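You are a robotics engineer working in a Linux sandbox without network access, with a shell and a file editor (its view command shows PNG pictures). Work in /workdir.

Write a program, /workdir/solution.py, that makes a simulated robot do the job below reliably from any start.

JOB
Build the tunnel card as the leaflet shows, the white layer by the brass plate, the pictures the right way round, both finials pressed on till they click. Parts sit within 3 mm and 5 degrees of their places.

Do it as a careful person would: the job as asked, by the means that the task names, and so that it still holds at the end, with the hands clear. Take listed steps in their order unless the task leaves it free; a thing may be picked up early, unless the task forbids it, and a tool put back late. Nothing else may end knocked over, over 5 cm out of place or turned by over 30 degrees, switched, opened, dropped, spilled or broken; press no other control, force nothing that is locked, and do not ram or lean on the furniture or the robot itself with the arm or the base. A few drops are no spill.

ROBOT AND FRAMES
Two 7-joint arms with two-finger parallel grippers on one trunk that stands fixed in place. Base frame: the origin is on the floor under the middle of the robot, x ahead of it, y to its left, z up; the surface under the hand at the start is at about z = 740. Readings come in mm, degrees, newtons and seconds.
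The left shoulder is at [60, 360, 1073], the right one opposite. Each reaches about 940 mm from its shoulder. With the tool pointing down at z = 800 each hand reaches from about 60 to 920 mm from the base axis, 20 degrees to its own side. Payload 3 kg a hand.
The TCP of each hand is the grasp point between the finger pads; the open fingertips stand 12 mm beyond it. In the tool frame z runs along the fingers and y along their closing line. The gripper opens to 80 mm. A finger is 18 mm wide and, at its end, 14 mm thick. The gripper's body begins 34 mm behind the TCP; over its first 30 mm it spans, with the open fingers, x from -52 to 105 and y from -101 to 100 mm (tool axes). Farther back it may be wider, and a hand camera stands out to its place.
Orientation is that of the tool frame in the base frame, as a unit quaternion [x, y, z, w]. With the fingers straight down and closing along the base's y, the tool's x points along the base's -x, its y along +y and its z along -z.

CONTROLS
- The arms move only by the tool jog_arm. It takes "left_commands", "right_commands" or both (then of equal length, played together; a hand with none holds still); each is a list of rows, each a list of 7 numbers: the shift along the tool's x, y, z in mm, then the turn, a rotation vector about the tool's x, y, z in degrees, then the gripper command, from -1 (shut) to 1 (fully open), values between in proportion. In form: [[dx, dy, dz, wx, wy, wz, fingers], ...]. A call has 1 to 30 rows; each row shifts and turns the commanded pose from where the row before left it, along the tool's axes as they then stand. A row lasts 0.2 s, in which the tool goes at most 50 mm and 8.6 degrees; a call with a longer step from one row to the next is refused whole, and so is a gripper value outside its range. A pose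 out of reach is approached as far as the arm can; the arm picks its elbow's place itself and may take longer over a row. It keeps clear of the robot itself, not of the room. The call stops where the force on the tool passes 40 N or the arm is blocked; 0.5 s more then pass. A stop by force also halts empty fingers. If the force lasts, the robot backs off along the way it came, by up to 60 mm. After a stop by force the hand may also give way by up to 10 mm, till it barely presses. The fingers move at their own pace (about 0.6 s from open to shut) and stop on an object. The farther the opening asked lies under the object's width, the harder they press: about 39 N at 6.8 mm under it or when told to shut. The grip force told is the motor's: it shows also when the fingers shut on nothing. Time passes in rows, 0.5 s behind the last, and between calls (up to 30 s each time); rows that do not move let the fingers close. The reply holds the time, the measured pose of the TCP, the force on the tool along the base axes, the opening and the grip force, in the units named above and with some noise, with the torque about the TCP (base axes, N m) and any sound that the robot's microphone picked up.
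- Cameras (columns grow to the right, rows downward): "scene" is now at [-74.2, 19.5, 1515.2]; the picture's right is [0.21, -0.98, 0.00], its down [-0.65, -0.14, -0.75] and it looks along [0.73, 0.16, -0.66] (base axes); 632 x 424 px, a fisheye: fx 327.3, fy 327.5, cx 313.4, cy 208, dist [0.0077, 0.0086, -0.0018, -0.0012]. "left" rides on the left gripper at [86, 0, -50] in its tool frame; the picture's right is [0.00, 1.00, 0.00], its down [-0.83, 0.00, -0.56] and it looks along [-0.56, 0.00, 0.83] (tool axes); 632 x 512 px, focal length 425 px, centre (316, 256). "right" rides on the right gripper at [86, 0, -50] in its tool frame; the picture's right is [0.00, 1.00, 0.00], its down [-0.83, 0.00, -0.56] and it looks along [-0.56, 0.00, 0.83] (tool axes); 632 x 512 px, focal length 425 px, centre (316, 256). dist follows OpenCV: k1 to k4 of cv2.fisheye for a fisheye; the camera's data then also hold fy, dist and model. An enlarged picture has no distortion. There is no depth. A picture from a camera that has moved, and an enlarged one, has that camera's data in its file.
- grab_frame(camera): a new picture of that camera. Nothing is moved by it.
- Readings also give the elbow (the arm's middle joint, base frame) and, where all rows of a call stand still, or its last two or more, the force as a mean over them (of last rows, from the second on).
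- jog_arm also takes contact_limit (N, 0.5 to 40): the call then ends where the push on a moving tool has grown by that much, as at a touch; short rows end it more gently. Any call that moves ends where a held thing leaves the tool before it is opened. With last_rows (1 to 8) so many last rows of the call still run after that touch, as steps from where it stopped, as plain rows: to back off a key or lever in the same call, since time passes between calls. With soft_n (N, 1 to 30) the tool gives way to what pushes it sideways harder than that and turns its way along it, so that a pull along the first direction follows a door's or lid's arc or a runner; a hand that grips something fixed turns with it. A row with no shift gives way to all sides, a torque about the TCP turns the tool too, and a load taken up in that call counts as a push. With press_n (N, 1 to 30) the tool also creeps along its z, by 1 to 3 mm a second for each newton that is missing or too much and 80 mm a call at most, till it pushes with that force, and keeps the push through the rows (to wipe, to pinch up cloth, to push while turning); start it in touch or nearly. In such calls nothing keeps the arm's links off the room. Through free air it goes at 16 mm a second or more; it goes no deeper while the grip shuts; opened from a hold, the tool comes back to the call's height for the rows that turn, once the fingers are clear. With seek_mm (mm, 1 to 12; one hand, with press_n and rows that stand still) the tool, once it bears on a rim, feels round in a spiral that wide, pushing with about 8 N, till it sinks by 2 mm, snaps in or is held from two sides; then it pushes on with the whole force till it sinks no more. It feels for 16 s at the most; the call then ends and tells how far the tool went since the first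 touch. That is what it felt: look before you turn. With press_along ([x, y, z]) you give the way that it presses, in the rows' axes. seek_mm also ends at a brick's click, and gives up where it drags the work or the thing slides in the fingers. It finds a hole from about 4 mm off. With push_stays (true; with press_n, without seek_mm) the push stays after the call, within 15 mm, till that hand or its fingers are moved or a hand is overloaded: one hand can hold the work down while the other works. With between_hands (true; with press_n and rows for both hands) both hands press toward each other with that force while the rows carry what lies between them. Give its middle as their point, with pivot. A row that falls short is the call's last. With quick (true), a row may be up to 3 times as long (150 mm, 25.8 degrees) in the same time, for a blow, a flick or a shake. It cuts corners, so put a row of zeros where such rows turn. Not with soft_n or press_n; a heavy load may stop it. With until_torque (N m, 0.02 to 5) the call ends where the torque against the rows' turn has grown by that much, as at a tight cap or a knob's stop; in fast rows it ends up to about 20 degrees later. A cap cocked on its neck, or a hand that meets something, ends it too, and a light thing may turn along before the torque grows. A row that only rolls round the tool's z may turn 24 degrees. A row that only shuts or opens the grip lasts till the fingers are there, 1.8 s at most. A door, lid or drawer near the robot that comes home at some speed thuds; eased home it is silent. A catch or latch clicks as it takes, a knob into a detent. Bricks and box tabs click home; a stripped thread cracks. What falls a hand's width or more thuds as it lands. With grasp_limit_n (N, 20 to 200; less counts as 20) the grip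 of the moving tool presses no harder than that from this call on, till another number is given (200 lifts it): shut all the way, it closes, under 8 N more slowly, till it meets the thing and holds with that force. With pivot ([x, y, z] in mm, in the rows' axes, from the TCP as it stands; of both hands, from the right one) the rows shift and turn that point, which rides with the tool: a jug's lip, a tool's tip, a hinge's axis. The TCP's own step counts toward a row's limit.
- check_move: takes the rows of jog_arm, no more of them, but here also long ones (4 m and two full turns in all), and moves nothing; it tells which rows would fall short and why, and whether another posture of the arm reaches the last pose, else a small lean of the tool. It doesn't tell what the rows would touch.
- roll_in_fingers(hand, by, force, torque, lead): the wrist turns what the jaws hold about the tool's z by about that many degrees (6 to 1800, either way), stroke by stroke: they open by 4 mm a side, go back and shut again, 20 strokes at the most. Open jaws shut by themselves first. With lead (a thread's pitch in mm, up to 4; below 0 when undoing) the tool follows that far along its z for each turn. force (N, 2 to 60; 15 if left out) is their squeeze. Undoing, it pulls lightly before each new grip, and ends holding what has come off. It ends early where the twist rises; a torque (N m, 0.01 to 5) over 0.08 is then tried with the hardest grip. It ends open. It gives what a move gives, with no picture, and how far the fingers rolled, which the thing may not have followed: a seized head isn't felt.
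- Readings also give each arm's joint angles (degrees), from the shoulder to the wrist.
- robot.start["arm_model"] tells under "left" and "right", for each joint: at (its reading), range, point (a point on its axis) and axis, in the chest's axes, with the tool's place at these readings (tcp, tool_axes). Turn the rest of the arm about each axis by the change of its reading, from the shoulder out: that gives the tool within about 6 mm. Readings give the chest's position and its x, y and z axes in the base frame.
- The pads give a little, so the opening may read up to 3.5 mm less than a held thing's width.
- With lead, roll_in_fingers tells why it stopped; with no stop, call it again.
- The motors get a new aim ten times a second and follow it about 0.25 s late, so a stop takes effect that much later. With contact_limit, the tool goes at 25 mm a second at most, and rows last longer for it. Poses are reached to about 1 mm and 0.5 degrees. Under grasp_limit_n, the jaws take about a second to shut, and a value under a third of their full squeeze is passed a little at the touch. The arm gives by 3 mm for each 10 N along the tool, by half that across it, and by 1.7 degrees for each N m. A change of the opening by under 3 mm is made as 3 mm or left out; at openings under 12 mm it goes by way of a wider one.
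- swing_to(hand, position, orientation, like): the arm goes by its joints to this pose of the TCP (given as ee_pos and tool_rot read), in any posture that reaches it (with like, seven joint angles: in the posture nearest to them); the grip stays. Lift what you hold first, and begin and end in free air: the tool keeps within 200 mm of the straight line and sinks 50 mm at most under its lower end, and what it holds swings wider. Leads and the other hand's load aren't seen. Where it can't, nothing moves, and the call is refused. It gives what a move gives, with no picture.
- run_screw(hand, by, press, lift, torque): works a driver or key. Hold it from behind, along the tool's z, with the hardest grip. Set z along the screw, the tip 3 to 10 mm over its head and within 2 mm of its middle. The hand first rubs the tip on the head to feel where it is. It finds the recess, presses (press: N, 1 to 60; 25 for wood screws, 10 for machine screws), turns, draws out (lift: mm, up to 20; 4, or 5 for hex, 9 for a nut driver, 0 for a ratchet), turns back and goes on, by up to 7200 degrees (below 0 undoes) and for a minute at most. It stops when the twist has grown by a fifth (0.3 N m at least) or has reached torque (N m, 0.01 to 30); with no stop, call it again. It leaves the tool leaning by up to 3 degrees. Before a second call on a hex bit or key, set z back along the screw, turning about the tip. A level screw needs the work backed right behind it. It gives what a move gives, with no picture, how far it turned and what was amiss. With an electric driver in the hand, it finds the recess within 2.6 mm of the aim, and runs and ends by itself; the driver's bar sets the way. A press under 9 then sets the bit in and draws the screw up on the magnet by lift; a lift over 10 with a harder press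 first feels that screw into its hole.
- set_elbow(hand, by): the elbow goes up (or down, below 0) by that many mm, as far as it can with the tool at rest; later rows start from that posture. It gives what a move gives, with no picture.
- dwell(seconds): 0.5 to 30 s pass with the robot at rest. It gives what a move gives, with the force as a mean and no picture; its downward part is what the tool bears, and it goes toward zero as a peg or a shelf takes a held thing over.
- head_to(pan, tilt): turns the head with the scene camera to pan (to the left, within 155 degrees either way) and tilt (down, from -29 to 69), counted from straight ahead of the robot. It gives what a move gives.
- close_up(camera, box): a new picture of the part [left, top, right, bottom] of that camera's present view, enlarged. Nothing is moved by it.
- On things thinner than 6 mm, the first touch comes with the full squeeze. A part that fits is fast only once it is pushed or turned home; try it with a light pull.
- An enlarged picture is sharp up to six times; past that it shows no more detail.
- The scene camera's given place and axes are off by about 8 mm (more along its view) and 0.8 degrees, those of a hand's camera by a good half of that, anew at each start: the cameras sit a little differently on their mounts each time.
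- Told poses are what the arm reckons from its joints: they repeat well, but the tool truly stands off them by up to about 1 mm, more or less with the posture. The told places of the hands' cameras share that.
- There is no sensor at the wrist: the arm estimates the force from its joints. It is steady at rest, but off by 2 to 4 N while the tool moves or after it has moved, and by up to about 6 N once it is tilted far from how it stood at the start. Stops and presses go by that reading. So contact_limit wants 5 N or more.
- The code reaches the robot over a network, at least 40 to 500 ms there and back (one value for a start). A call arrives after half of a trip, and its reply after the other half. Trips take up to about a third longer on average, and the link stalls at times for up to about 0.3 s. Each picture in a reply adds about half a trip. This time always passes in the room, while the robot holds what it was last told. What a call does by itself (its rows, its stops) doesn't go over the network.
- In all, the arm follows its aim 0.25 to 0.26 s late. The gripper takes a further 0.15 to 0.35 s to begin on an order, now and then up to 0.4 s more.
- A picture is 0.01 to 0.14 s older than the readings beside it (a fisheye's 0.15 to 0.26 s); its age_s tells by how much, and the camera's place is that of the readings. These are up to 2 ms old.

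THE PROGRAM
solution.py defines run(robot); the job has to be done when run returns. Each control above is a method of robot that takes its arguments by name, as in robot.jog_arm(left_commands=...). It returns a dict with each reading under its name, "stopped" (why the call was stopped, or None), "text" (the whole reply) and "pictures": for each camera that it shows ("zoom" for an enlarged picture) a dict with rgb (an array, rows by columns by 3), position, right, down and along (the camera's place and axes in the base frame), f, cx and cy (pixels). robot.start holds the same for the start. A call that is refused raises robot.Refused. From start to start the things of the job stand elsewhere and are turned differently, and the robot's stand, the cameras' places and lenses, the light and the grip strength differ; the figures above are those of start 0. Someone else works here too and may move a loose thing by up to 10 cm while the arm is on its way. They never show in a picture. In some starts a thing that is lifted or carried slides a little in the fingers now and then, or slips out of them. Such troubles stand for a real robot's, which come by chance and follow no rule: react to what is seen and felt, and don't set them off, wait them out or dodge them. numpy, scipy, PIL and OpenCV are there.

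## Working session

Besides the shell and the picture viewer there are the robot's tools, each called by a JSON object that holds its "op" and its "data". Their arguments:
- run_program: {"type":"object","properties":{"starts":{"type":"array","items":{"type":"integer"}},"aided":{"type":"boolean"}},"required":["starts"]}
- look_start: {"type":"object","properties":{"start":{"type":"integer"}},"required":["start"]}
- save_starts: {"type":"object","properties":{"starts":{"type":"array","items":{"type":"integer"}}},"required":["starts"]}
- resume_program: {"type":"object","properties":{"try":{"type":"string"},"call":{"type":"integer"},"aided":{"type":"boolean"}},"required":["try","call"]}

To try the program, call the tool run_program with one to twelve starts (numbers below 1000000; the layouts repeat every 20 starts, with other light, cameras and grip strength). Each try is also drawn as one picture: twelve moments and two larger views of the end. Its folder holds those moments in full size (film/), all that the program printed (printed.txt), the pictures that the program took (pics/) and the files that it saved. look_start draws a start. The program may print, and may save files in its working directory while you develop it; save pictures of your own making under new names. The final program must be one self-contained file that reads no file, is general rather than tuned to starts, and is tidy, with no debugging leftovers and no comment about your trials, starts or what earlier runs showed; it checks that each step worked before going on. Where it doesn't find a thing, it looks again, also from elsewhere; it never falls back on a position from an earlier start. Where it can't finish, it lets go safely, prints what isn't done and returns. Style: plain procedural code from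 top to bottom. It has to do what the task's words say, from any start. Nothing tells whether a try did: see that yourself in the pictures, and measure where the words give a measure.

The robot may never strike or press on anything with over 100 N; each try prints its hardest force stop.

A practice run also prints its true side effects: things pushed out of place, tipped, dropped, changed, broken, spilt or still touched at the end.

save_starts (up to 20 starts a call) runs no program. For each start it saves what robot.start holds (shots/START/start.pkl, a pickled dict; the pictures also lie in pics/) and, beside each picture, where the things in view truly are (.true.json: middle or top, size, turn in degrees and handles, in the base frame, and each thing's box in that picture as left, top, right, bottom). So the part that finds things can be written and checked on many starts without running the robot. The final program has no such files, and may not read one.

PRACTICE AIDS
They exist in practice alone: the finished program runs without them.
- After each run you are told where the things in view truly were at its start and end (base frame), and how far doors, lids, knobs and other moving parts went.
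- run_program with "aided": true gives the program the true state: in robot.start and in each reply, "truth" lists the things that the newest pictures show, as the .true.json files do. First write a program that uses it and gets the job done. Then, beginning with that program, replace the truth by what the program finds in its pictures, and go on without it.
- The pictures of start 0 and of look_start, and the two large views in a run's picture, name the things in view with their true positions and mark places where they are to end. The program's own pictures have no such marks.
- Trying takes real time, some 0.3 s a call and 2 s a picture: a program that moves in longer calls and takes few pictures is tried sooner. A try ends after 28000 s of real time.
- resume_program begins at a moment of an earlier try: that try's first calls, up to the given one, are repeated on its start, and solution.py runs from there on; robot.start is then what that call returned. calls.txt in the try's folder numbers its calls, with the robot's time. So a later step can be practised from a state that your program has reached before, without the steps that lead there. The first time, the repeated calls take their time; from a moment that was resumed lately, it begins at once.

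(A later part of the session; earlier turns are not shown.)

View /workdir/runs/034_start407/film.png

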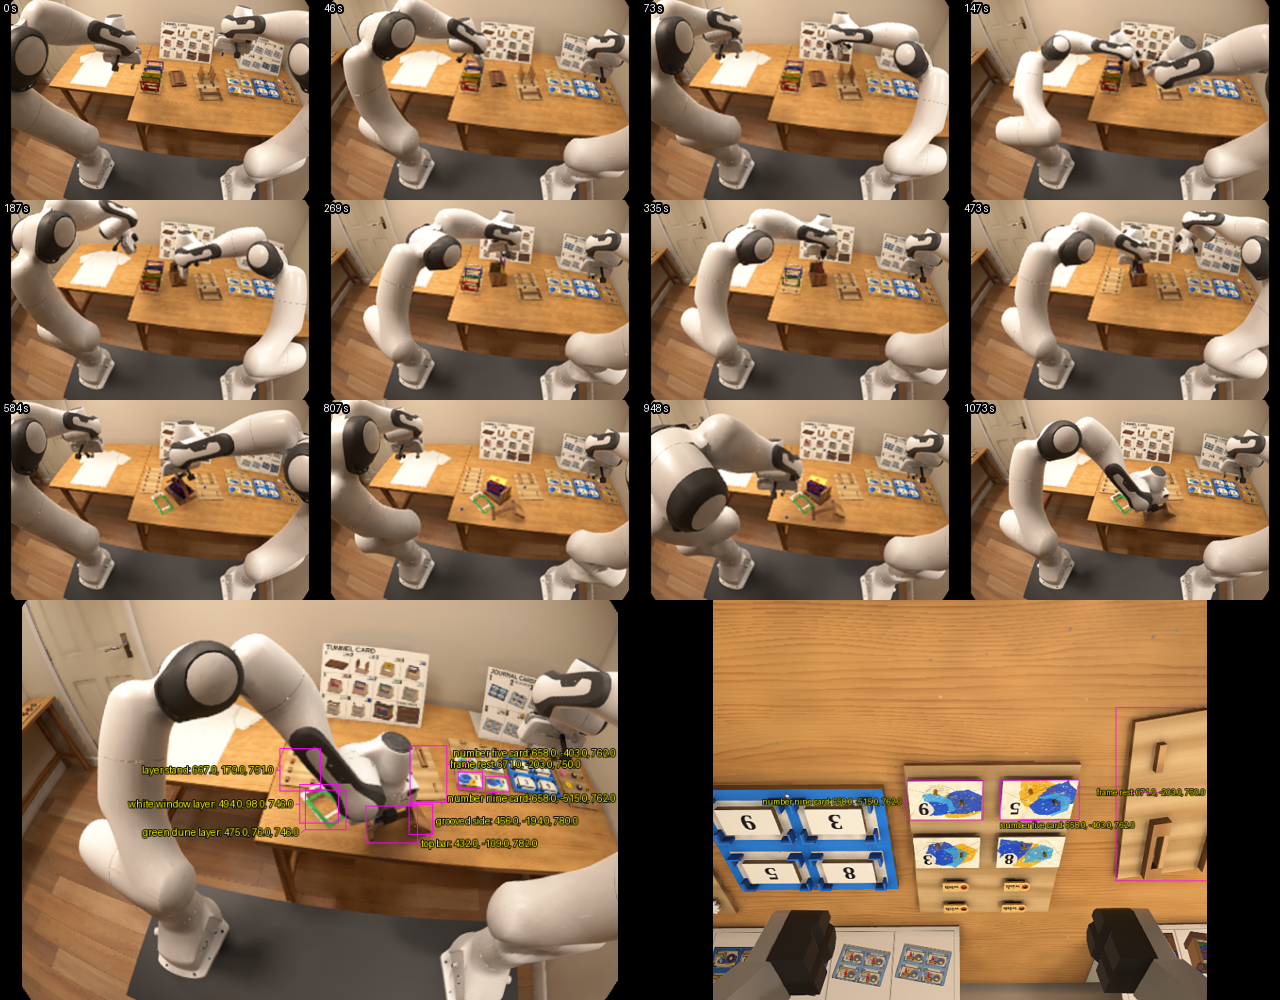

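```bash
cd /workdir && cat runs/034_start407/printed.txt | cut -c1-200 && sed -n 285,420p runs/034_start407/calls.txt | cut -c1-230; ls runs/034_start407/pics | tail -80 | tr '\n' ' '
```

```text
Setback: the first finial went in askew
Setback: the right arm stopped: stopped in row 30 (right hand): the force on the tool passed its limit at 53 N (the readings are from after the stop); the commanded pose is now the measured one
Setback: the card was not found
Setback: the right arm stopped: stopped in row 18 (right hand): the force on the tool passed its limit at 40 N (the readings are from after the stop); the commanded pose is now the measured one
Setback: the right arm stopped: stopped in row 13 (right hand): the force on the tool passed its limit at 40 N (the readings are from after the stop); the commanded pose is now the measured one
Setback: the card does not look as it should
Setback: the first finial is not where it was
Setback: the left arm stopped: stopped in row 18 (left hand): the force on the tool passed its limit at 40 N (the readings are from after the stop); the commanded pose is now the measured one
Setback: the left arm stopped: stopped in row 26 (left hand): the force on the tool passed its limit at 40 N (the readings are from after the stop); the commanded pose is now the measured one
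Setback: the left arm stopped: stopped in row 8 (left hand): the force on the tool passed its limit at 40 N (the readings are from after the stop); the commanded pose is now the measured one
Setback: the left arm stopped: stopped in row 9 (left hand): the force on the tool passed its limit at 40 N (the readings are from after the stop); the commanded pose is now the measured one
Not done: first finial, second finial
285 535.3 s jog_arm
286 535.4 s close_up
287 538.5 s jog_arm
288 538.7 s close_up
289 541.2 s jog_arm
290 547.9 s jog_arm
291 549.4 s jog_arm
292 549.6 s close_up
293 551.0 s jog_arm
294 552.8 s jog_arm
295 554.7 s jog_arm
296 556.3 s jog_arm
297 561.8 s jog_arm
298 565.4 s jog_arm
299 565.6 s close_up
300 566.1 s close_up
301 568.2 s jog_arm
302 568.4 s close_up
303 568.9 s close_up
304 572.0 s jog_arm
305 575.1 s jog_arm
306 575.2 s close_up
307 575.9 s close_up
308 577.4 s jog_arm
309 580.9 s jog_arm
310 583.9 s jog_arm
311 588.0 s jog_arm
312 592.1 s jog_arm
313 592.3 s grab_frame
314 597.3 s jog_arm
315 597.5 s close_up
316 599.2 s jog_arm
317 599.4 s close_up
318 607.4 s jog_arm
319 614.1 s jog_arm
320 615.2 s jog_arm
321 621.9 s jog_arm
322 623.3 s jog_arm
323 625.2 s swing_to
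324 629.6 s jog_arm
325 629.8 s close_up
326 633.0 s jog_arm
327 633.2 s close_up
328 636.5 s jog_arm
329 636.6 s close_up
330 640.3 s jog_arm
331 644.4 s jog_arm
332 644.5 s grab_frame
333 647.2 s jog_arm
334 647.4 s grab_frame
335 650.4 s jog_arm
336 650.5 s grab_frame
337 652.9 s jog_arm
338 653.0 s grab_frame
339 661.6 s jog_arm
340 661.8 s close_up
341 664.6 s jog_arm
342 664.8 s close_up
343 668.0 s jog_arm
344 668.2 s close_up
345 670.5 s jog_arm
346 676.1 s jog_arm
347 680.2 s jog_arm
348 680.4 s grab_frame
349 684.5 s jog_arm
350 684.6 s close_up
351 688.3 s jog_arm
352 688.4 s close_up
353 695.2 s jog_arm
354 697.0 s swing_to
355 701.6 s jog_arm
356 702.6 s jog_arm
357 705.6 s jog_arm
358 705.8 s grab_frame
359 709.6 s jog_arm
360 709.8 s close_up
361 711.4 s jog_arm
362 711.6 s close_up
363 717.9 s jog_arm
364 721.0 s jog_arm
365 722.1 s jog_arm
366 726.6 s jog_arm
367 730.7 s jog_arm
368 730.9 s close_up
369 735.1 s jog_arm
370 735.3 s close_up
371 738.1 s jog_arm
372 738.3 s close_up
373 742.4 s jog_arm
374 742.5 s grab_frame
375 745.1 s jog_arm
376 745.2 s grab_frame
377 747.6 s jog_arm
378 747.8 s grab_frame
379 750.1 s jog_arm
380 750.3 s grab_frame
381 758.7 s jog_arm
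382 758.8 s close_up
383 761.2 s jog_arm
384 761.4 s close_up
385 763.6 s jog_arm
386 763.8 s close_up
387 766.5 s jog_arm
388 771.2 s jog_arm
389 775.3 s jog_arm
390 775.4 s grab_frame
391 780.1 s jog_arm
392 780.2 s close_up
393 783.9 s jog_arm
394 784.1 s close_up
395 790.5 s jog_arm
396 794.1 s jog_arm
397 797.6 s jog_arm
398 799.4 s jog_arm
399 801.3 s jog_arm
400 807.1 s jog_arm
401 810.9 s jog_arm
402 811.1 s close_up
403 814.5 s jog_arm
404 814.7 s close_up
405 817.2 s jog_arm
406 820.5 s jog_arm
407 826.4 s jog_arm
408 826.5 s close_up
409 827.9 s jog_arm
410 829.8 s jog_arm
411 831.6 s jog_arm
412 833.3 s jog_arm
413 840.7 s jog_arm
414 843.0 s jog_arm
415 846.3 s jog_arm
416 848.1 s jog_arm
417 850.0 s jog_arm
418 856.7 s jog_arm
419 858.1 s jog_arm
420 860.4 s swing_to
414_zoom.json 414_zoom.png 416_zoom.json 416_zoom.png 418_left.json 418_left.png 420_left.json 420_left.png 422_left.json 422_left.png 424_left.json 424_left.png 426_zoom.json 426_zoom.png 429_zoom.json 429_zoom.png 431_zoom.json 431_zoom.png 435_right.json 435_right.png 437_zoom.json 437_zoom.png 439_zoom.json 439_zoom.png 448_zoom.json 448_zoom.png 450_zoom.json 450_zoom.png 454_zoom.json 454_zoom.png 469_zoom.json 469_zoom.png 471_zoom.json 471_zoom.png 474_zoom.json 474_zoom.png 485_zoom.json 485_zoom.png 487_zoom.json 487_zoom.png 490_zoom.json 490_zoom.png 500_zoom.json 500_zoom.png 502_zoom.json 502_zoom.png 505_zoom.json 505_zoom.png 507_zoom.json 507_zoom.png 510_zoom.json 510_zoom.png 513_left.json 513_left.png 515_left.json 515_left.png 517_left.json 517_left.png 519_left.json 519_left.png 524_right.json 524_right.png 526_right.json 526_right.png 528_right.json 528_right.png 530_right.json 530_right.png 534_zoom.json 534_zoom.png 536_zoom.json 536_zoom.png 539_zoom.json 539_zoom.png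 547_left.json 547_left.png 549_zoom.json 549_zoom.png 551_zoom.json 551_zoom.png 
```

```bash
cd /workdir && cat src/g_job.py
```

```text
# ---------------------------------------------------------------- setting the parts in

DEPTH = {'side': 11, 'layer': 84, 'bar': 14, 'finial': 9}  # how far a part goes in
PATIENCE = 8  # setbacks in a row before the job is given up


def post_watcher(hand, name):
    """Brings the free hand's camera round to where it shows the held part's face and the card."""
    face = heading(S.pose[name][:, 0 if kind(name) == 'side' else 1])
    weight = {'bar': 3, 'finial': 0}.get(kind(name), 6)
    cross_over(hand, viewpoint(hand, [name, name, 'plinth'], 370,
                               lambda yaw, elevation: weight * math.sin(math.radians(yaw - face)) ** 2 + elevation / 10))


def both_views(hand, name, slack):
    """Views of the card and the part by both hands; the card's pose is corrected by the working hand's."""
    points = outline(S.built + [name])
    own = picture(hand, points)
    measure([own], S.built, (slack / 2, slack / 2, 0.4, 0.1, 0.1, slack / 3), least=0.6)
    return [own, anchored(picture(OTHER[hand], points))]


def watch(hand, name, slack):
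    """Measures the card, and how the part sits in the fingers."""
    check_grip(hand)
    views = both_views(hand, name, slack)
    S.pose[name] = tool(hand) @ frame((0, -S.hold[hand][1, 3], 0)) @ S.hold[hand]  # the jaws centre it
    if not measure(views, [name], (slack, 0.5, slack, 0.5, 1.2 * slack, 0.5), tool(hand), least=0.55):
        raise Setback(f'the {name} does not sit in the fingers as it should')
    S.hold[hand] = inv(tool(hand)) @ S.pose[name]


def press_down(hand, force, **options):
    jog(hand, np.zeros((12, 6)), press_n=force, press_along=(-tool(hand)[2, :3]).tolist(), **options)


def press_till_click(hand):
    for force in (20, 30):
        if not S.clicked:
            press_down(hand, force)


def put(hand, name):
    """Sets the held part in its place, with the other hand's camera looking on."""
    depth, opening = DEPTH[kind(name)], S.thickness[hand] + 10
    on_card = inv(S.pose['plinth']) @ best_goal(hand, name, inv(S.hold[hand]))[0]
    on_card = frame((*S.rng.normal(size=2) * min(0.2 * S.setbacks, 0.6), 0)) @ on_card

    def aim(height):
        return raised(S.pose['plinth'] @ on_card, height) @ inv(S.hold[hand])

    if not travel(hand, aim(depth + 25)):
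        raise Setback(f'the arm does not reach the place of the {name}')
    post_watcher(OTHER[hand], name)
    watch(hand, name, 4)
    move(hand, [aim(depth + 25), aim(depth + 5)], 8)
    for _ in range(3):
        watch(hand, name, 1.5)
        foot = (0, 0, -depth)
        if norm((apply(S.pose[name], foot) - apply(aim(0) @ S.hold[hand], foot))[:2]) < 0.8:
            break
        move(hand, [aim(depth + 5)], 4)
    S.clicked, end = False, -1
    if kind(name) == 'layer':  # the fingers have to stay above the layers beside it
        end = 1.5 - apply(inv(S.hold[hand]), corners(hand_boxes(opening)[:2]))[:, 2].min()
    follow(hand, [aim(depth + 3), aim(end)], 4 if kind(name) == 'layer' else 2, contact_limit=7)
    if kind(name) != 'layer' and tool(hand)[2, 3] > aim(depth - 2.5)[2, 3]:  # it bears on a rim: feel round for the way in
        press_down(hand, 8, seek_mm=3)
    if kind(name) == 'finial' and tool(hand)[2, 3] < aim(depth - 2.5)[2, 3]:
        press_till_click(hand)
    elif tool(hand)[2, 3] > aim(end + 3)[2, 3]:
        raise Setback(f'the {name} did not go in')
    watch(hand, name, 1.5)
    if misfit(name)[0] > 3.5 or misfit(name)[2] > 3:
        raise Setback(f'the {name} went in askew')
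    fingers(hand, opening)
    S.held[hand] = None
    move(hand, [raised(tool(hand), 70)], 20)
    if not (seen_on_card(name, both_views(hand, name, 4)) and in_place(name)):
        raise Setback(f'the {name} is not seen in its place')
    if kind(name) == 'finial' and not S.clicked:
        raise Setback(f'the {name} did not click')


def press_home(name):
    """Pushes a part that stands proud down with the shut fingers."""
    top = apply(S.pose[name], (0, 0, 14 * (kind(name) == 'side')))
    options = [(hand, down(top + (0, 0, 13), yaw)) for hand in SIGN for yaw in range(-90, 91, 30)]
    hand, touch = min(options, key=lambda option: strain(*option) + S.parked[option[0]] + abs(option[1][1, 0]))
    fingers(hand, 0)
    travel(hand, raised(touch, 12))
    follow(hand, [raised(touch, -misfit(name)[1] - 2)], 2, contact_limit=9)
    if kind(name) == 'finial':
        S.clicked = False
        press_till_click(hand)
    move(hand, [raised(touch, 40)], 15)
    if not (S.clicked and kind(name) == 'finial' or inspect(name) and in_place(name)):
        raise Setback(f'the {name} does not go home')


def build_in(name):
    """Brings one part into its place, from wherever it now is."""
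    for _ in range(10):
        hand = next((hand for hand in SIGN if S.held[hand] == name), None)
        if not hand:
            locate(name)
            aside, up, angle = misfit(name)
            if in_place(name) and kind(name) != 'finial':
                return
            if aside < 3 and angle < 4 and up < (7 if kind(name) == 'layer' else 12) and S.setbacks < 3:
                return press_home(name)
            take(name)
        elif not S.sure:
            study(hand, name)
        elif best_goal(hand, name, inv(S.hold[hand]))[1] < 60:
            return put(hand, name)
        elif kind(name) == 'finial':
            set_down(hand)
        else:
            hand_over(hand, name)
    raise Setback(f'the {name} could not be brought into the right grip')


def take_note_of_losses():
    """Opens a hand that has lost its part; that may have fallen back to where it was taken from, or into its place."""
    for hand, name in S.held.items():
        if name:
            jog(hand, np.zeros((2, 6)))
        if name and not gripping(hand):
            fell = S.pose.pop(name)
            S.hints[name], S.held[hand], S.searches = [fell], None, 0
            S.pose.update({name: pose for pose in (S.rested, goals(name)[0]) if norm((pose - fell)[:2, 3]) < 50})
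            fingers(hand, width(hand) + 14)


def work():
    """Builds part after part, looking the card over after trouble and at the end; tells whether it is complete."""
    troubled = False
    for _ in range(60):
        name = next((name for name in PLACES if name not in S.built), None)
        try:
            if S.setbacks:
                take_note_of_losses()
            if not S.built:
                take_stock()
            elif not name or (troubled and S.setbacks in (0, 2, 5)):
                audit()
                troubled = False
                if len(S.built) == len(PLACES):
                    return True
                continue
            else:
                build_in(name)
                S.built.append(name)
                settle_card(S.pose['plinth'])
            S.setbacks, S.searches, S.tried = 0, 0, []
        except (Setback, S.robot.Refused) as trouble:
            print('Setback:', trouble)
            S.setbacks, S.sure, troubled = S.setbacks + 1, False, bool(S.built)
            if S.setbacks > PATIENCE:
                break
    return False


def stand_clear():
    """Lays down whatever is still held and takes both hands away from the card."""
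    for hand in [*SIGN] * 2:
        try:
            take_note_of_losses()
            if S.held[hand]:
                set_down(hand)
            park(hand)
        except (Setback, S.robot.Refused) as trouble:
            print('Setback:', trouble)


def run(robot):
    S.robot, S.reply, S.rng = robot, robot.start, np.random.default_rng(0)
    S.grip, S.mount_error = {hand: 1.0 for hand in SIGN}, {hand: np.eye(4) for hand in SIGN}
    S.parked, S.held = {hand: False for hand in SIGN}, {hand: None for hand in SIGN}
    S.hold, S.thickness, S.pose, S.table_colour, S.hints = {}, {}, {}, {}, collections.defaultdict(list)
    S.built, S.tried, S.clicked, S.setbacks, S.searches = [], [], False, 0, 0
    complete = work()
    stand_clear()
    missing = [name for name in list(PLACES)[1:] if name not in S.built] or ['the last look over the card']
    print('The card is built.' if complete else 'Not done: ' + ', '.join(missing))
```

```bash
cd /workdir && cat pm3.py; ls runs/034_start407/pics | grep png | awk -F_ '$1>=300 && $1<=365' | tr '\n' ' '; sed -n 265,312p runs/034_start407/calls.txt | tr '\n' ';'; ls runs/034_start407 runs/034_start407/film
```

```text
# pm3.py run lo hi cols scale : montage of pics by file number
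import sys,glob,cv2,numpy as np,os
r,lo,hi,cols,sc=sys.argv[1],int(sys.argv[2]),int(sys.argv[3]),int(sys.argv[4]),float(sys.argv[5])
F=sorted(glob.glob(f'runs/{r}/pics/*.png'),key=lambda f:int(os.path.basename(f).split('_')[0]));ims=[]
for f in F:
    n=int(os.path.basename(f).split('_')[0])
    if lo<=n<=hi:
        im=cv2.resize(cv2.imread(f)[::-1,::-1].copy(),(int(632*sc),int(512*sc)),interpolation=cv2.INTER_AREA);cv2.putText(im,f'{n}',(4,16),0,0.5,(0,255,255),1);ims.append(im)
while len(ims)%cols: ims.append(0*ims[0])
cv2.imwrite('v/m.png',np.vstack([np.hstack(ims[i:i+cols]) for i in range(0,len(ims),cols)]))
306_zoom.png 307_zoom.png 309_zoom.png 310_zoom.png 312_zoom.png 313_zoom.png 315_zoom.png 316_zoom.png 320_zoom.png 321_zoom.png 324_zoom.png 326_zoom.png 330_zoom.png 338_zoom.png 339_zoom.png 341_zoom.png 342_zoom.png 345_zoom.png 346_zoom.png 353_right.png 355_zoom.png 357_zoom.png 265 502.9 s jog_arm;266 504.6 s jog_arm;267 508.9 s jog_arm;268 512.9 s jog_arm;269 513.1 s close_up;270 513.5 s close_up;271 515.7 s jog_arm;272 515.9 s close_up;273 516.3 s close_up;274 517.9 s jog_arm;275 518.1 s close_up;276 518.5 s close_up;277 521.9 s jog_arm;278 522.0 s close_up;279 522.5 s close_up;280 525.1 s jog_arm;281 526.7 s jog_arm;282 526.9 s close_up;283 527.4 s close_up;284 532.3 s jog_arm;285 535.3 s jog_arm;286 535.4 s close_up;287 538.5 s jog_arm;288 538.7 s close_up;289 541.2 s jog_arm;290 547.9 s jog_arm;291 549.4 s jog_arm;292 549.6 s close_up;293 551.0 s jog_arm;294 552.8 s jog_arm;295 554.7 s jog_arm;296 556.3 s jog_arm;297 561.8 s jog_arm;298 565.4 s jog_arm;299 565.6 s close_up;300 566.1 s close_up;301 568.2 s jog_arm;302 568.4 s close_up;303 568.9 s close_up;304 572.0 s jog_arm;305 575.1 s jog_arm;306 575.2 s close_up;307 575.9 s close_up;308 577.4 s jog_arm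;309 580.9 s jog_arm;310 583.9 s jog_arm;311 588.0 s jog_arm;312 592.1 s jog_arm;runs/034_start407:
calls.txt
film
film.png
pics
printed.txt
solution.py

runs/034_start407/film:
00_0s.png
01_46s.png
02_73s.png
03_147s.png
04_187s.png
05_269s.png
06_335s.png
07_473s.png
08_584s.png
09_807s.png
10_948s.png
11_1073s.png
```

```bash
cd /workdir && cat src/f_hold.py
```

```text
# ---------------------------------------------------------------- taking a part and changing the grip on it

Pinch = collections.namedtuple('Pinch', 'grip thickness opening cost')  # grip: the tool's pose in the part's frame
X, Y, Z = np.eye(3)
MEETING = (490, 0, TABLE + 250)  # where the hands pass a part between them
PITCHES = range(-40, 31, 10)  # at which the fingertips still reach the table
SLANT_LIMIT = {'side': 36, 'layer': 24, 'bar': 24, 'finial': 15}  # of the tool, as it sets the part in


def jaws(point, along, closing, depth, thickness, room, cost=0, pitches=range(-60, 61, 15)):
    """Pinches of a point: the fingers come along one axis, pitched about their closing line, and reach depth past it."""
    for y, pitch in itertools.product((closing, -closing), pitches):
        pose = frame(point)
        pose[:3, :3] = np.column_stack([np.cross(y, along), y, along])
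        grip = pose @ frame(turn=(0, -pitch, 0)) @ frame((0, 0, depth - 12))
        yield Pinch(grip, thickness, thickness + room, cost + abs(pitch) / 6)


def pinches(name):
    """All the ways to take hold of the part."""
    ways, signs = [], (1, -1)
    if kind(name) == 'finial':
        for (x, y), aside in itertools.product(circle(0, 0, 1, 24)[:12], (0, 4, -4)):
            pitches = (0, 10, -10) if aside else range(-180, 180, 10)
            ways += jaws((aside * y, -aside * x, -10), -Z, x * X + y * Y, 2.5, 16, 12, 2 * abs(aside), pitches)
        for aside in (0, 4, -4):
            ways += jaws((0, aside, -7.5), X, Z, 5.5, 15, 12, abs(aside))
    elif kind(name) == 'bar':
        for x, depth in itertools.product((0, 20, -20, 38, -38), (5, 2.5)):
            ways += jaws((x, 0, -3), -Z, Y, depth, 20, 20, abs(x) / 10 + 5 - depth)
        for a, b in itertools.product(signs, signs):
            ways += [*jaws((66 * a, 30 * b, -3), -a * X, Z, 6, 6, 22), *jaws((64 * a, 37 * b, -3), -b * Y, Z, 6, 6, 22)]
            ways += jaws((64 * a, 32 * b, -3), -Z, X, 2.5, 18, 14)
    elif kind(name) == 'side':
        ways += [*jaws((0, 0, -6), -Z, X, 12, 11, 19, 0, range(-60, 61, 10)), *jaws((0, 0, -91), Z, X, 6, 10, 19)]
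        for a, b in itertools.product(signs, signs):
            ways += [*jaws((0, 38 * a, -50 + 22 * b), -a * Y, X, 8, 11, 19), *jaws((0, 28 * a, -6), -Z, X, 8, 11, 19, 4)]
            ways += jaws((0, 0, -99), a * X, Y, 4 + b, 60, 14, 1 - b, range(-45, 46, 15))
        for a in signs:
            ways += jaws((-2.5, 0, 11), a * X, Y, 2.5, 5, 12, 10, range(-45, 46, 15))
    else:
        for x in (0, 22, -22, 45, -45):
            ways += [*jaws((x, 0, -8), -Z, Y, 7, 3, 27, abs(x) / 6), *jaws((x, 0, -79), Z, Y, 6, 3, 20)]
            ways += jaws((x, 0, -5), -Z, Y, 5, 3, 11, abs(x) / 6 + 8)
        for a, z in itertools.product(signs, (-20, -42, -64)):
            ways += jaws((55 * a, 0, z), -a * X, Y, 6, 3, 16)
        for a, b, depth in itertools.product(signs, signs, (1.2, 8) if SKYLINES[name] else ()):
            for z in (-27, -37, -47):
                ways += jaws((55 * a, 0, z), b * Y, X, depth, 10, 11, (8 - depth) / 2)
            for x in (12, 36):
                ways += jaws((x * a, 0, -6.35), b * Y, Z, depth, 12.7, 11, (8 - depth) / 2, (0, 15, -15))
    return ways


def between_jaws(pinch):
    """Points in the room that the fingers sweep as they shut."""
    return list(itertools.product((-9, 0, 9), np.linspace(-0.5, 0.5, 9) * pinch.opening, (-10, -3, 4, 11)))


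def best_goal(hand, name, grip):
    """The goal that is easiest to reach with this grip, and its cost; 100 if the part can't be set in like this."""
    if norm(grip[:3, 3]) > 33 or slant(grip) > SLANT_LIMIT[kind(name)]:
        return None, 100

    def cost(goal):
        return max(strain(hand, goal @ grip), strain(hand, raised(goal @ grip, 110))) + backward(goal @ grip)

    goal = min(goals(name), key=cost)
    return goal, min(cost(goal), 100)


def backward(pose):
    """A cost for a tool pose whose camera stands out toward the leaflet."""
    return max(0, pose[0, 0]) * max(0, pose[0, 3] - 700) / 30


def onward(hand, name, grip):
    """The cost of all that is left to do once the hand holds the part like this."""
    if kind(name) == 'finial':
        pitch = heading(-grip[2, [2, 0]])
        to_stand_up = 45 if abs(grip[2, 1]) > 0.7 else max(0, pitch - PITCHES[-1], PITCHES[0] - pitch) / 3
        return min(best_goal(hand, name, grip)[1], 50 + to_stand_up)
    in_the_way = apply(grip, corners(hand_boxes(20)))[:, 2].max() - 20
    return min(best_goal(hand, name, grip)[1], 45 + max(0, in_the_way) / 5)


def leaning(name, grip, lean):
    """The part's pose once the jaws have turned it by this much: a layer in its slot about its foot, else about the grip."""
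    pose = S.pose[name]
    if kind(name) == 'layer' and tilt(pose) < 8:
        upright = frame(apply(pose, (0, 0, -84)), (0, 0, heading(pose[:2, 0])))
        return upright @ frame(turn=(lean / 4, 0, 0)) @ frame((0, 0, 84))
    return pose @ grip @ frame((0, 0, 7), (lean, 0, 0)) @ frame((0, 0, -7)) @ inv(grip)


def alike(a, b):
    """From 1 for two tool poses that pinch the same spot in the same way down to 0 for quite different ones."""
    return max(0, 1 - norm((a - b)[:3, 3]) / 80 - norm((a - b)[:3, 2]) - norm(np.cross(a[:3, 1], b[:3, 1])))


def cheapest(options, extra):
    """Of options that begin with their cost, the best one when a dear-to-reckon extra cost is added."""
    best, least = None, math.inf
    for option in sorted(options, key=lambda option: option[0])[:1500]:
        if option[0] < least and (cost := option[0] + extra(*option[1:])) < least:
            best, least = option[1:], cost
    if best is None:
        raise Setback('no way to hold the part was found')
    return best


def plan(name):
    """Chooses the hand, the pinch and the lean that suit both the part's present place and its goal."""
    pose, middle, options = S.pose[name], frame(centre(name)), []
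    if kind(name) == 'finial':
        S.pose[name] = frame(pose[:3, 3], (0, 0, heading(pose[:2, 2]))) @ frame(turn=(0, tilt(pose), 0))
    if kind(name) == 'bar' and tilt(pose) > 90:
        S.pose[name] = pose @ middle @ frame(turn=(180, 0, 0)) @ inv(middle)
    for pinch in pinches(name):
        rest = {}
        for lean in (0, 12, -12, 20, -20, 28, -28) if pinch.thickness < 7 else (0, 8, -8) if kind(name) == 'layer' else (0,):
            at = leaning(name, pinch.grip, lean) @ pinch.grip
            if slant(at) > 100 or apply(at, corners(hand_boxes(pinch.opening)))[:, 2].min() < TABLE - 4:
                continue
            rest = rest or {hand: onward(hand, name, pinch.grip) + 3 * S.parked[hand] for hand in SIGN}
            cost = pinch.cost + abs(lean) * 0.9 + max(0, slant(at) + 5 - SLANT_LIMIT[kind(name)]) * 0.6 + backward(at)
            cost += sum(40 * alike(at, tried) for tried in S.tried)
            for hand in SIGN:
                effort = max(strain(hand, at), strain(hand, at @ frame((0, 0, -30))))
                options.append((cost + effort + rest[hand], hand, pinch, lean))

    def crowding(hand, pinch, lean):
        at, others = leaning(name, pinch.grip, lean) @ pinch.grip, solids(skip=[name])
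        near, hits = (sum(clash(at @ frame((0, 0, -back)), pinch.opening, others, margin) for back in (0, 30))
                      + 5 * within(apply(at, between_jaws(pinch)), others, margin - 1).sum() for margin in (3, 0))
        hits += clash(at, pinch.opening, S.holders, -1) / 2 + clash(at, pinch.opening, [(S.pose[name], SHAPES[name]['boxes'])], 1)
        return 12 * math.sqrt(near) + 25 * math.sqrt(hits)

    return cheapest(options, crowding)


def gripping(hand, slack=0):
    return max(0.5, S.thickness[hand] - 3.8) < width(hand) < S.thickness[hand] + 2 + slack


def check_grip(hand):
    if not gripping(hand):
        raise Setback(f'the {S.held[hand]} is no longer in the fingers')


def close_in(hand, name, pinch, part, lean=0):
    """Goes the last way to the part at this pose and shuts the fingers on it; backs off if that fails."""
    at, S.thickness[hand] = part @ pinch.grip, pinch.thickness
    if not follow(hand, [at @ frame((0, 0, -22))], 10) and feel_toward(hand, at, 5) < (7 if kind(name) == 'finial' else 4):
        if apply(at, (0, 0, 12))[2] < apply(part, extent(name))[:, 2].min() + 1:  # down to what it lies on
            feel_toward(hand, at @ frame((0, 0, 2.5)), 1)
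        fingers(hand, 0)
        if gripping(hand, abs(lean) / 6):
            S.held[hand], S.hold[hand] = name, inv(tool(hand)) @ part
            return
        fingers(hand, pinch.opening)
    move(hand, [at @ frame((0, 0, -45))], 15)
    raise Setback(f'the fingers did not get hold of the {name}')


def take(name):
    hand, pinch, lean = plan(name)
    S.tried.append(leaning(name, pinch.grip, lean) @ pinch.grip)
    fingers(hand, pinch.opening)
    travel(hand, S.tried[-1] @ frame((0, 0, -40)))
    sigma = (1.5, 1.5, 1.5, 0, 0, 0) if kind(name) == 'finial' else (1.5, 1.5, 0.8, 0.7, 0.3, 0.7)
    view = picture(hand, outline([name]))
    shown = in_sight(view, apply(S.pose[name], skin(name, 40)), solids(skip=[name])).mean()
    if not measure([view], [name], sigma, least=0.45) and shown > 0.25:
        raise Setback(f'the {name} is not where it was')
    S.rested, part = S.pose[name], leaning(name, pinch.grip, lean)
    close_in(hand, name, pinch, part, lean)
    move(hand, [frame(25 * part[:3, 2] if tilt(part) < 8 else (25 + 1.5 * abs(lean)) * Z) @ tool(hand)], 8)
    check_grip(hand)
    S.tried.pop()
    S.sure = tilt(S.rested) < 8 or kind(name) == 'finial'


def study(hand, name):
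    """Finds out how the part sits in the fingers, even if it has swung round in them."""
    poses = [down(MEETING, yaw) for yaw in range(0, 360, 30)]
    travel(hand, min(poses, key=lambda pose: strain(hand, pose) + norm(untwist(inv(pose) @ tool(hand))[3:]) / 30))
    views = [picture(hand), *look_round(OTHER[hand], [name], 400, 2)]
    check_grip(hand)
    pads, options = tool(hand) @ frame((0, 0, 7)), []
    for swing in range(-80, 81, 20):
        pose = pads @ frame(turn=(0, swing, 0)) @ inv(pads) @ S.pose[name]
        pose = fit(views, {name: pose}, (5, 1.5, 5, 3, 8, 3), pads)[0] @ pose
        options.append((np.mean(ratings(name, pose, views, 1)) - abs(swing) / 1000, pose))
    share, pose = max(options, key=lambda option: option[0])
    if share < 0.6:
        set_down(hand)
        raise Setback(f'the {name} was not made out in the fingers')
    if facing(name, pose, views) < -0.3:
        pose = pose @ frame(turn=(0, 0, 180))
    S.pose[name], S.hold[hand], S.sure = pose, inv(tool(hand)) @ pose, True


def hand_over(giver, name):
    """Passes the part to the other hand, in a grip that is nearer to the one needed."""
    taker, held, options = OTHER[giver], inv(S.hold[giver]), []
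    for pinch in pinches(name):
        wrists = apply(held, WRIST) - apply(pinch.grip, WRIST)
        if norm(wrists) < 270 or pinch.cost > 8:
            continue
        across = frame(turn=Rotation.align_vectors([SIGN[giver] * Y], [wrists])[0].as_rotvec(degrees=True))
        cost = pinch.cost + onward(taker, name, pinch.grip) + 10 * S.rng.random() * min(S.setbacks, 2)
        for angle in range(0, 360, 20):
            part = frame(MEETING, (0, angle, 0)) @ across @ frame(-centre(name))
            slants = slant(part @ held), slant(part @ pinch.grip)
            if max(slants) < 100:
                effort = strain(giver, part @ held) + strain(taker, part @ pinch.grip)
                options.append((cost + effort + sum(slants) / 10, pinch, part))

    def crowding(pinch, part):
        hits = clash(part @ pinch.grip, pinch.opening, [(part @ held, hand_boxes(S.thickness[giver]))], 12)
        return 40 * math.sqrt(hits + clash(part @ pinch.grip, pinch.opening, [(part, SHAPES[name]['boxes'])], 2))

    pinch, part = cheapest(options, crowding)
    travel(giver, part @ held)
    check_grip(giver)
    fingers(taker, pinch.opening)
    for back, sigma in ((120, (3, 3, 3, 2, 2, 2)), (40, (1.5, 1.5, 1.5, 1, 1, 1))):
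        cross_over(taker, S.pose[name] @ pinch.grip @ frame((0, 0, -back)))
        if not measure([picture(taker, outline([name]))], [name], sigma, tool(giver), least=0.5):
            raise Setback(f'the {name} has shifted in the fingers')
    close_in(taker, name, pinch, S.pose[name])
    S.held[giver] = None
    fingers(giver, S.thickness[giver] + 14)
    move(giver, [tool(giver) @ frame((0, 0, -120))], 20)


def set_down(hand):
    """Lays the held part on the bare table, as nearly upright (a finial) or flat as the hand can."""
    name, spot, options = S.held[hand], free_spot(), []
    for yaw, pitch in itertools.product(range(0, 360, 15), PITCHES):
        at = down(spot, yaw, pitch)
        points = apply(at @ S.hold[hand], extent(name))
        lowest = min(points[:, 2].min(), apply(at, corners(hand_boxes(width(hand) + 14)))[:, 2].min())
        at = raised(at, TABLE - lowest)
        awry = tilt(at @ S.hold[hand]) if kind(name) == 'finial' else np.ptp(points[:, 2])
        fall = points[:, 2].min() - lowest
        options.append((strain(hand, at) + awry / 2 + fall + abs(pitch) / 20 + clash(at, 30, solids([name])), at))
    at = min(options, key=lambda option: option[0])[1]
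    travel(hand, raised(at, 20))
    feel_toward(hand, raised(at, -4), 2)
    S.held[hand] = None
    fingers(hand, width(hand) + 14)
    move(hand, [tool(hand) @ frame((0, 0, -45))], 10)
```

```bash
cd /workdir && python3 pm3.py 034_start407 324 357 4 0.62
```

```text
(no output)
```

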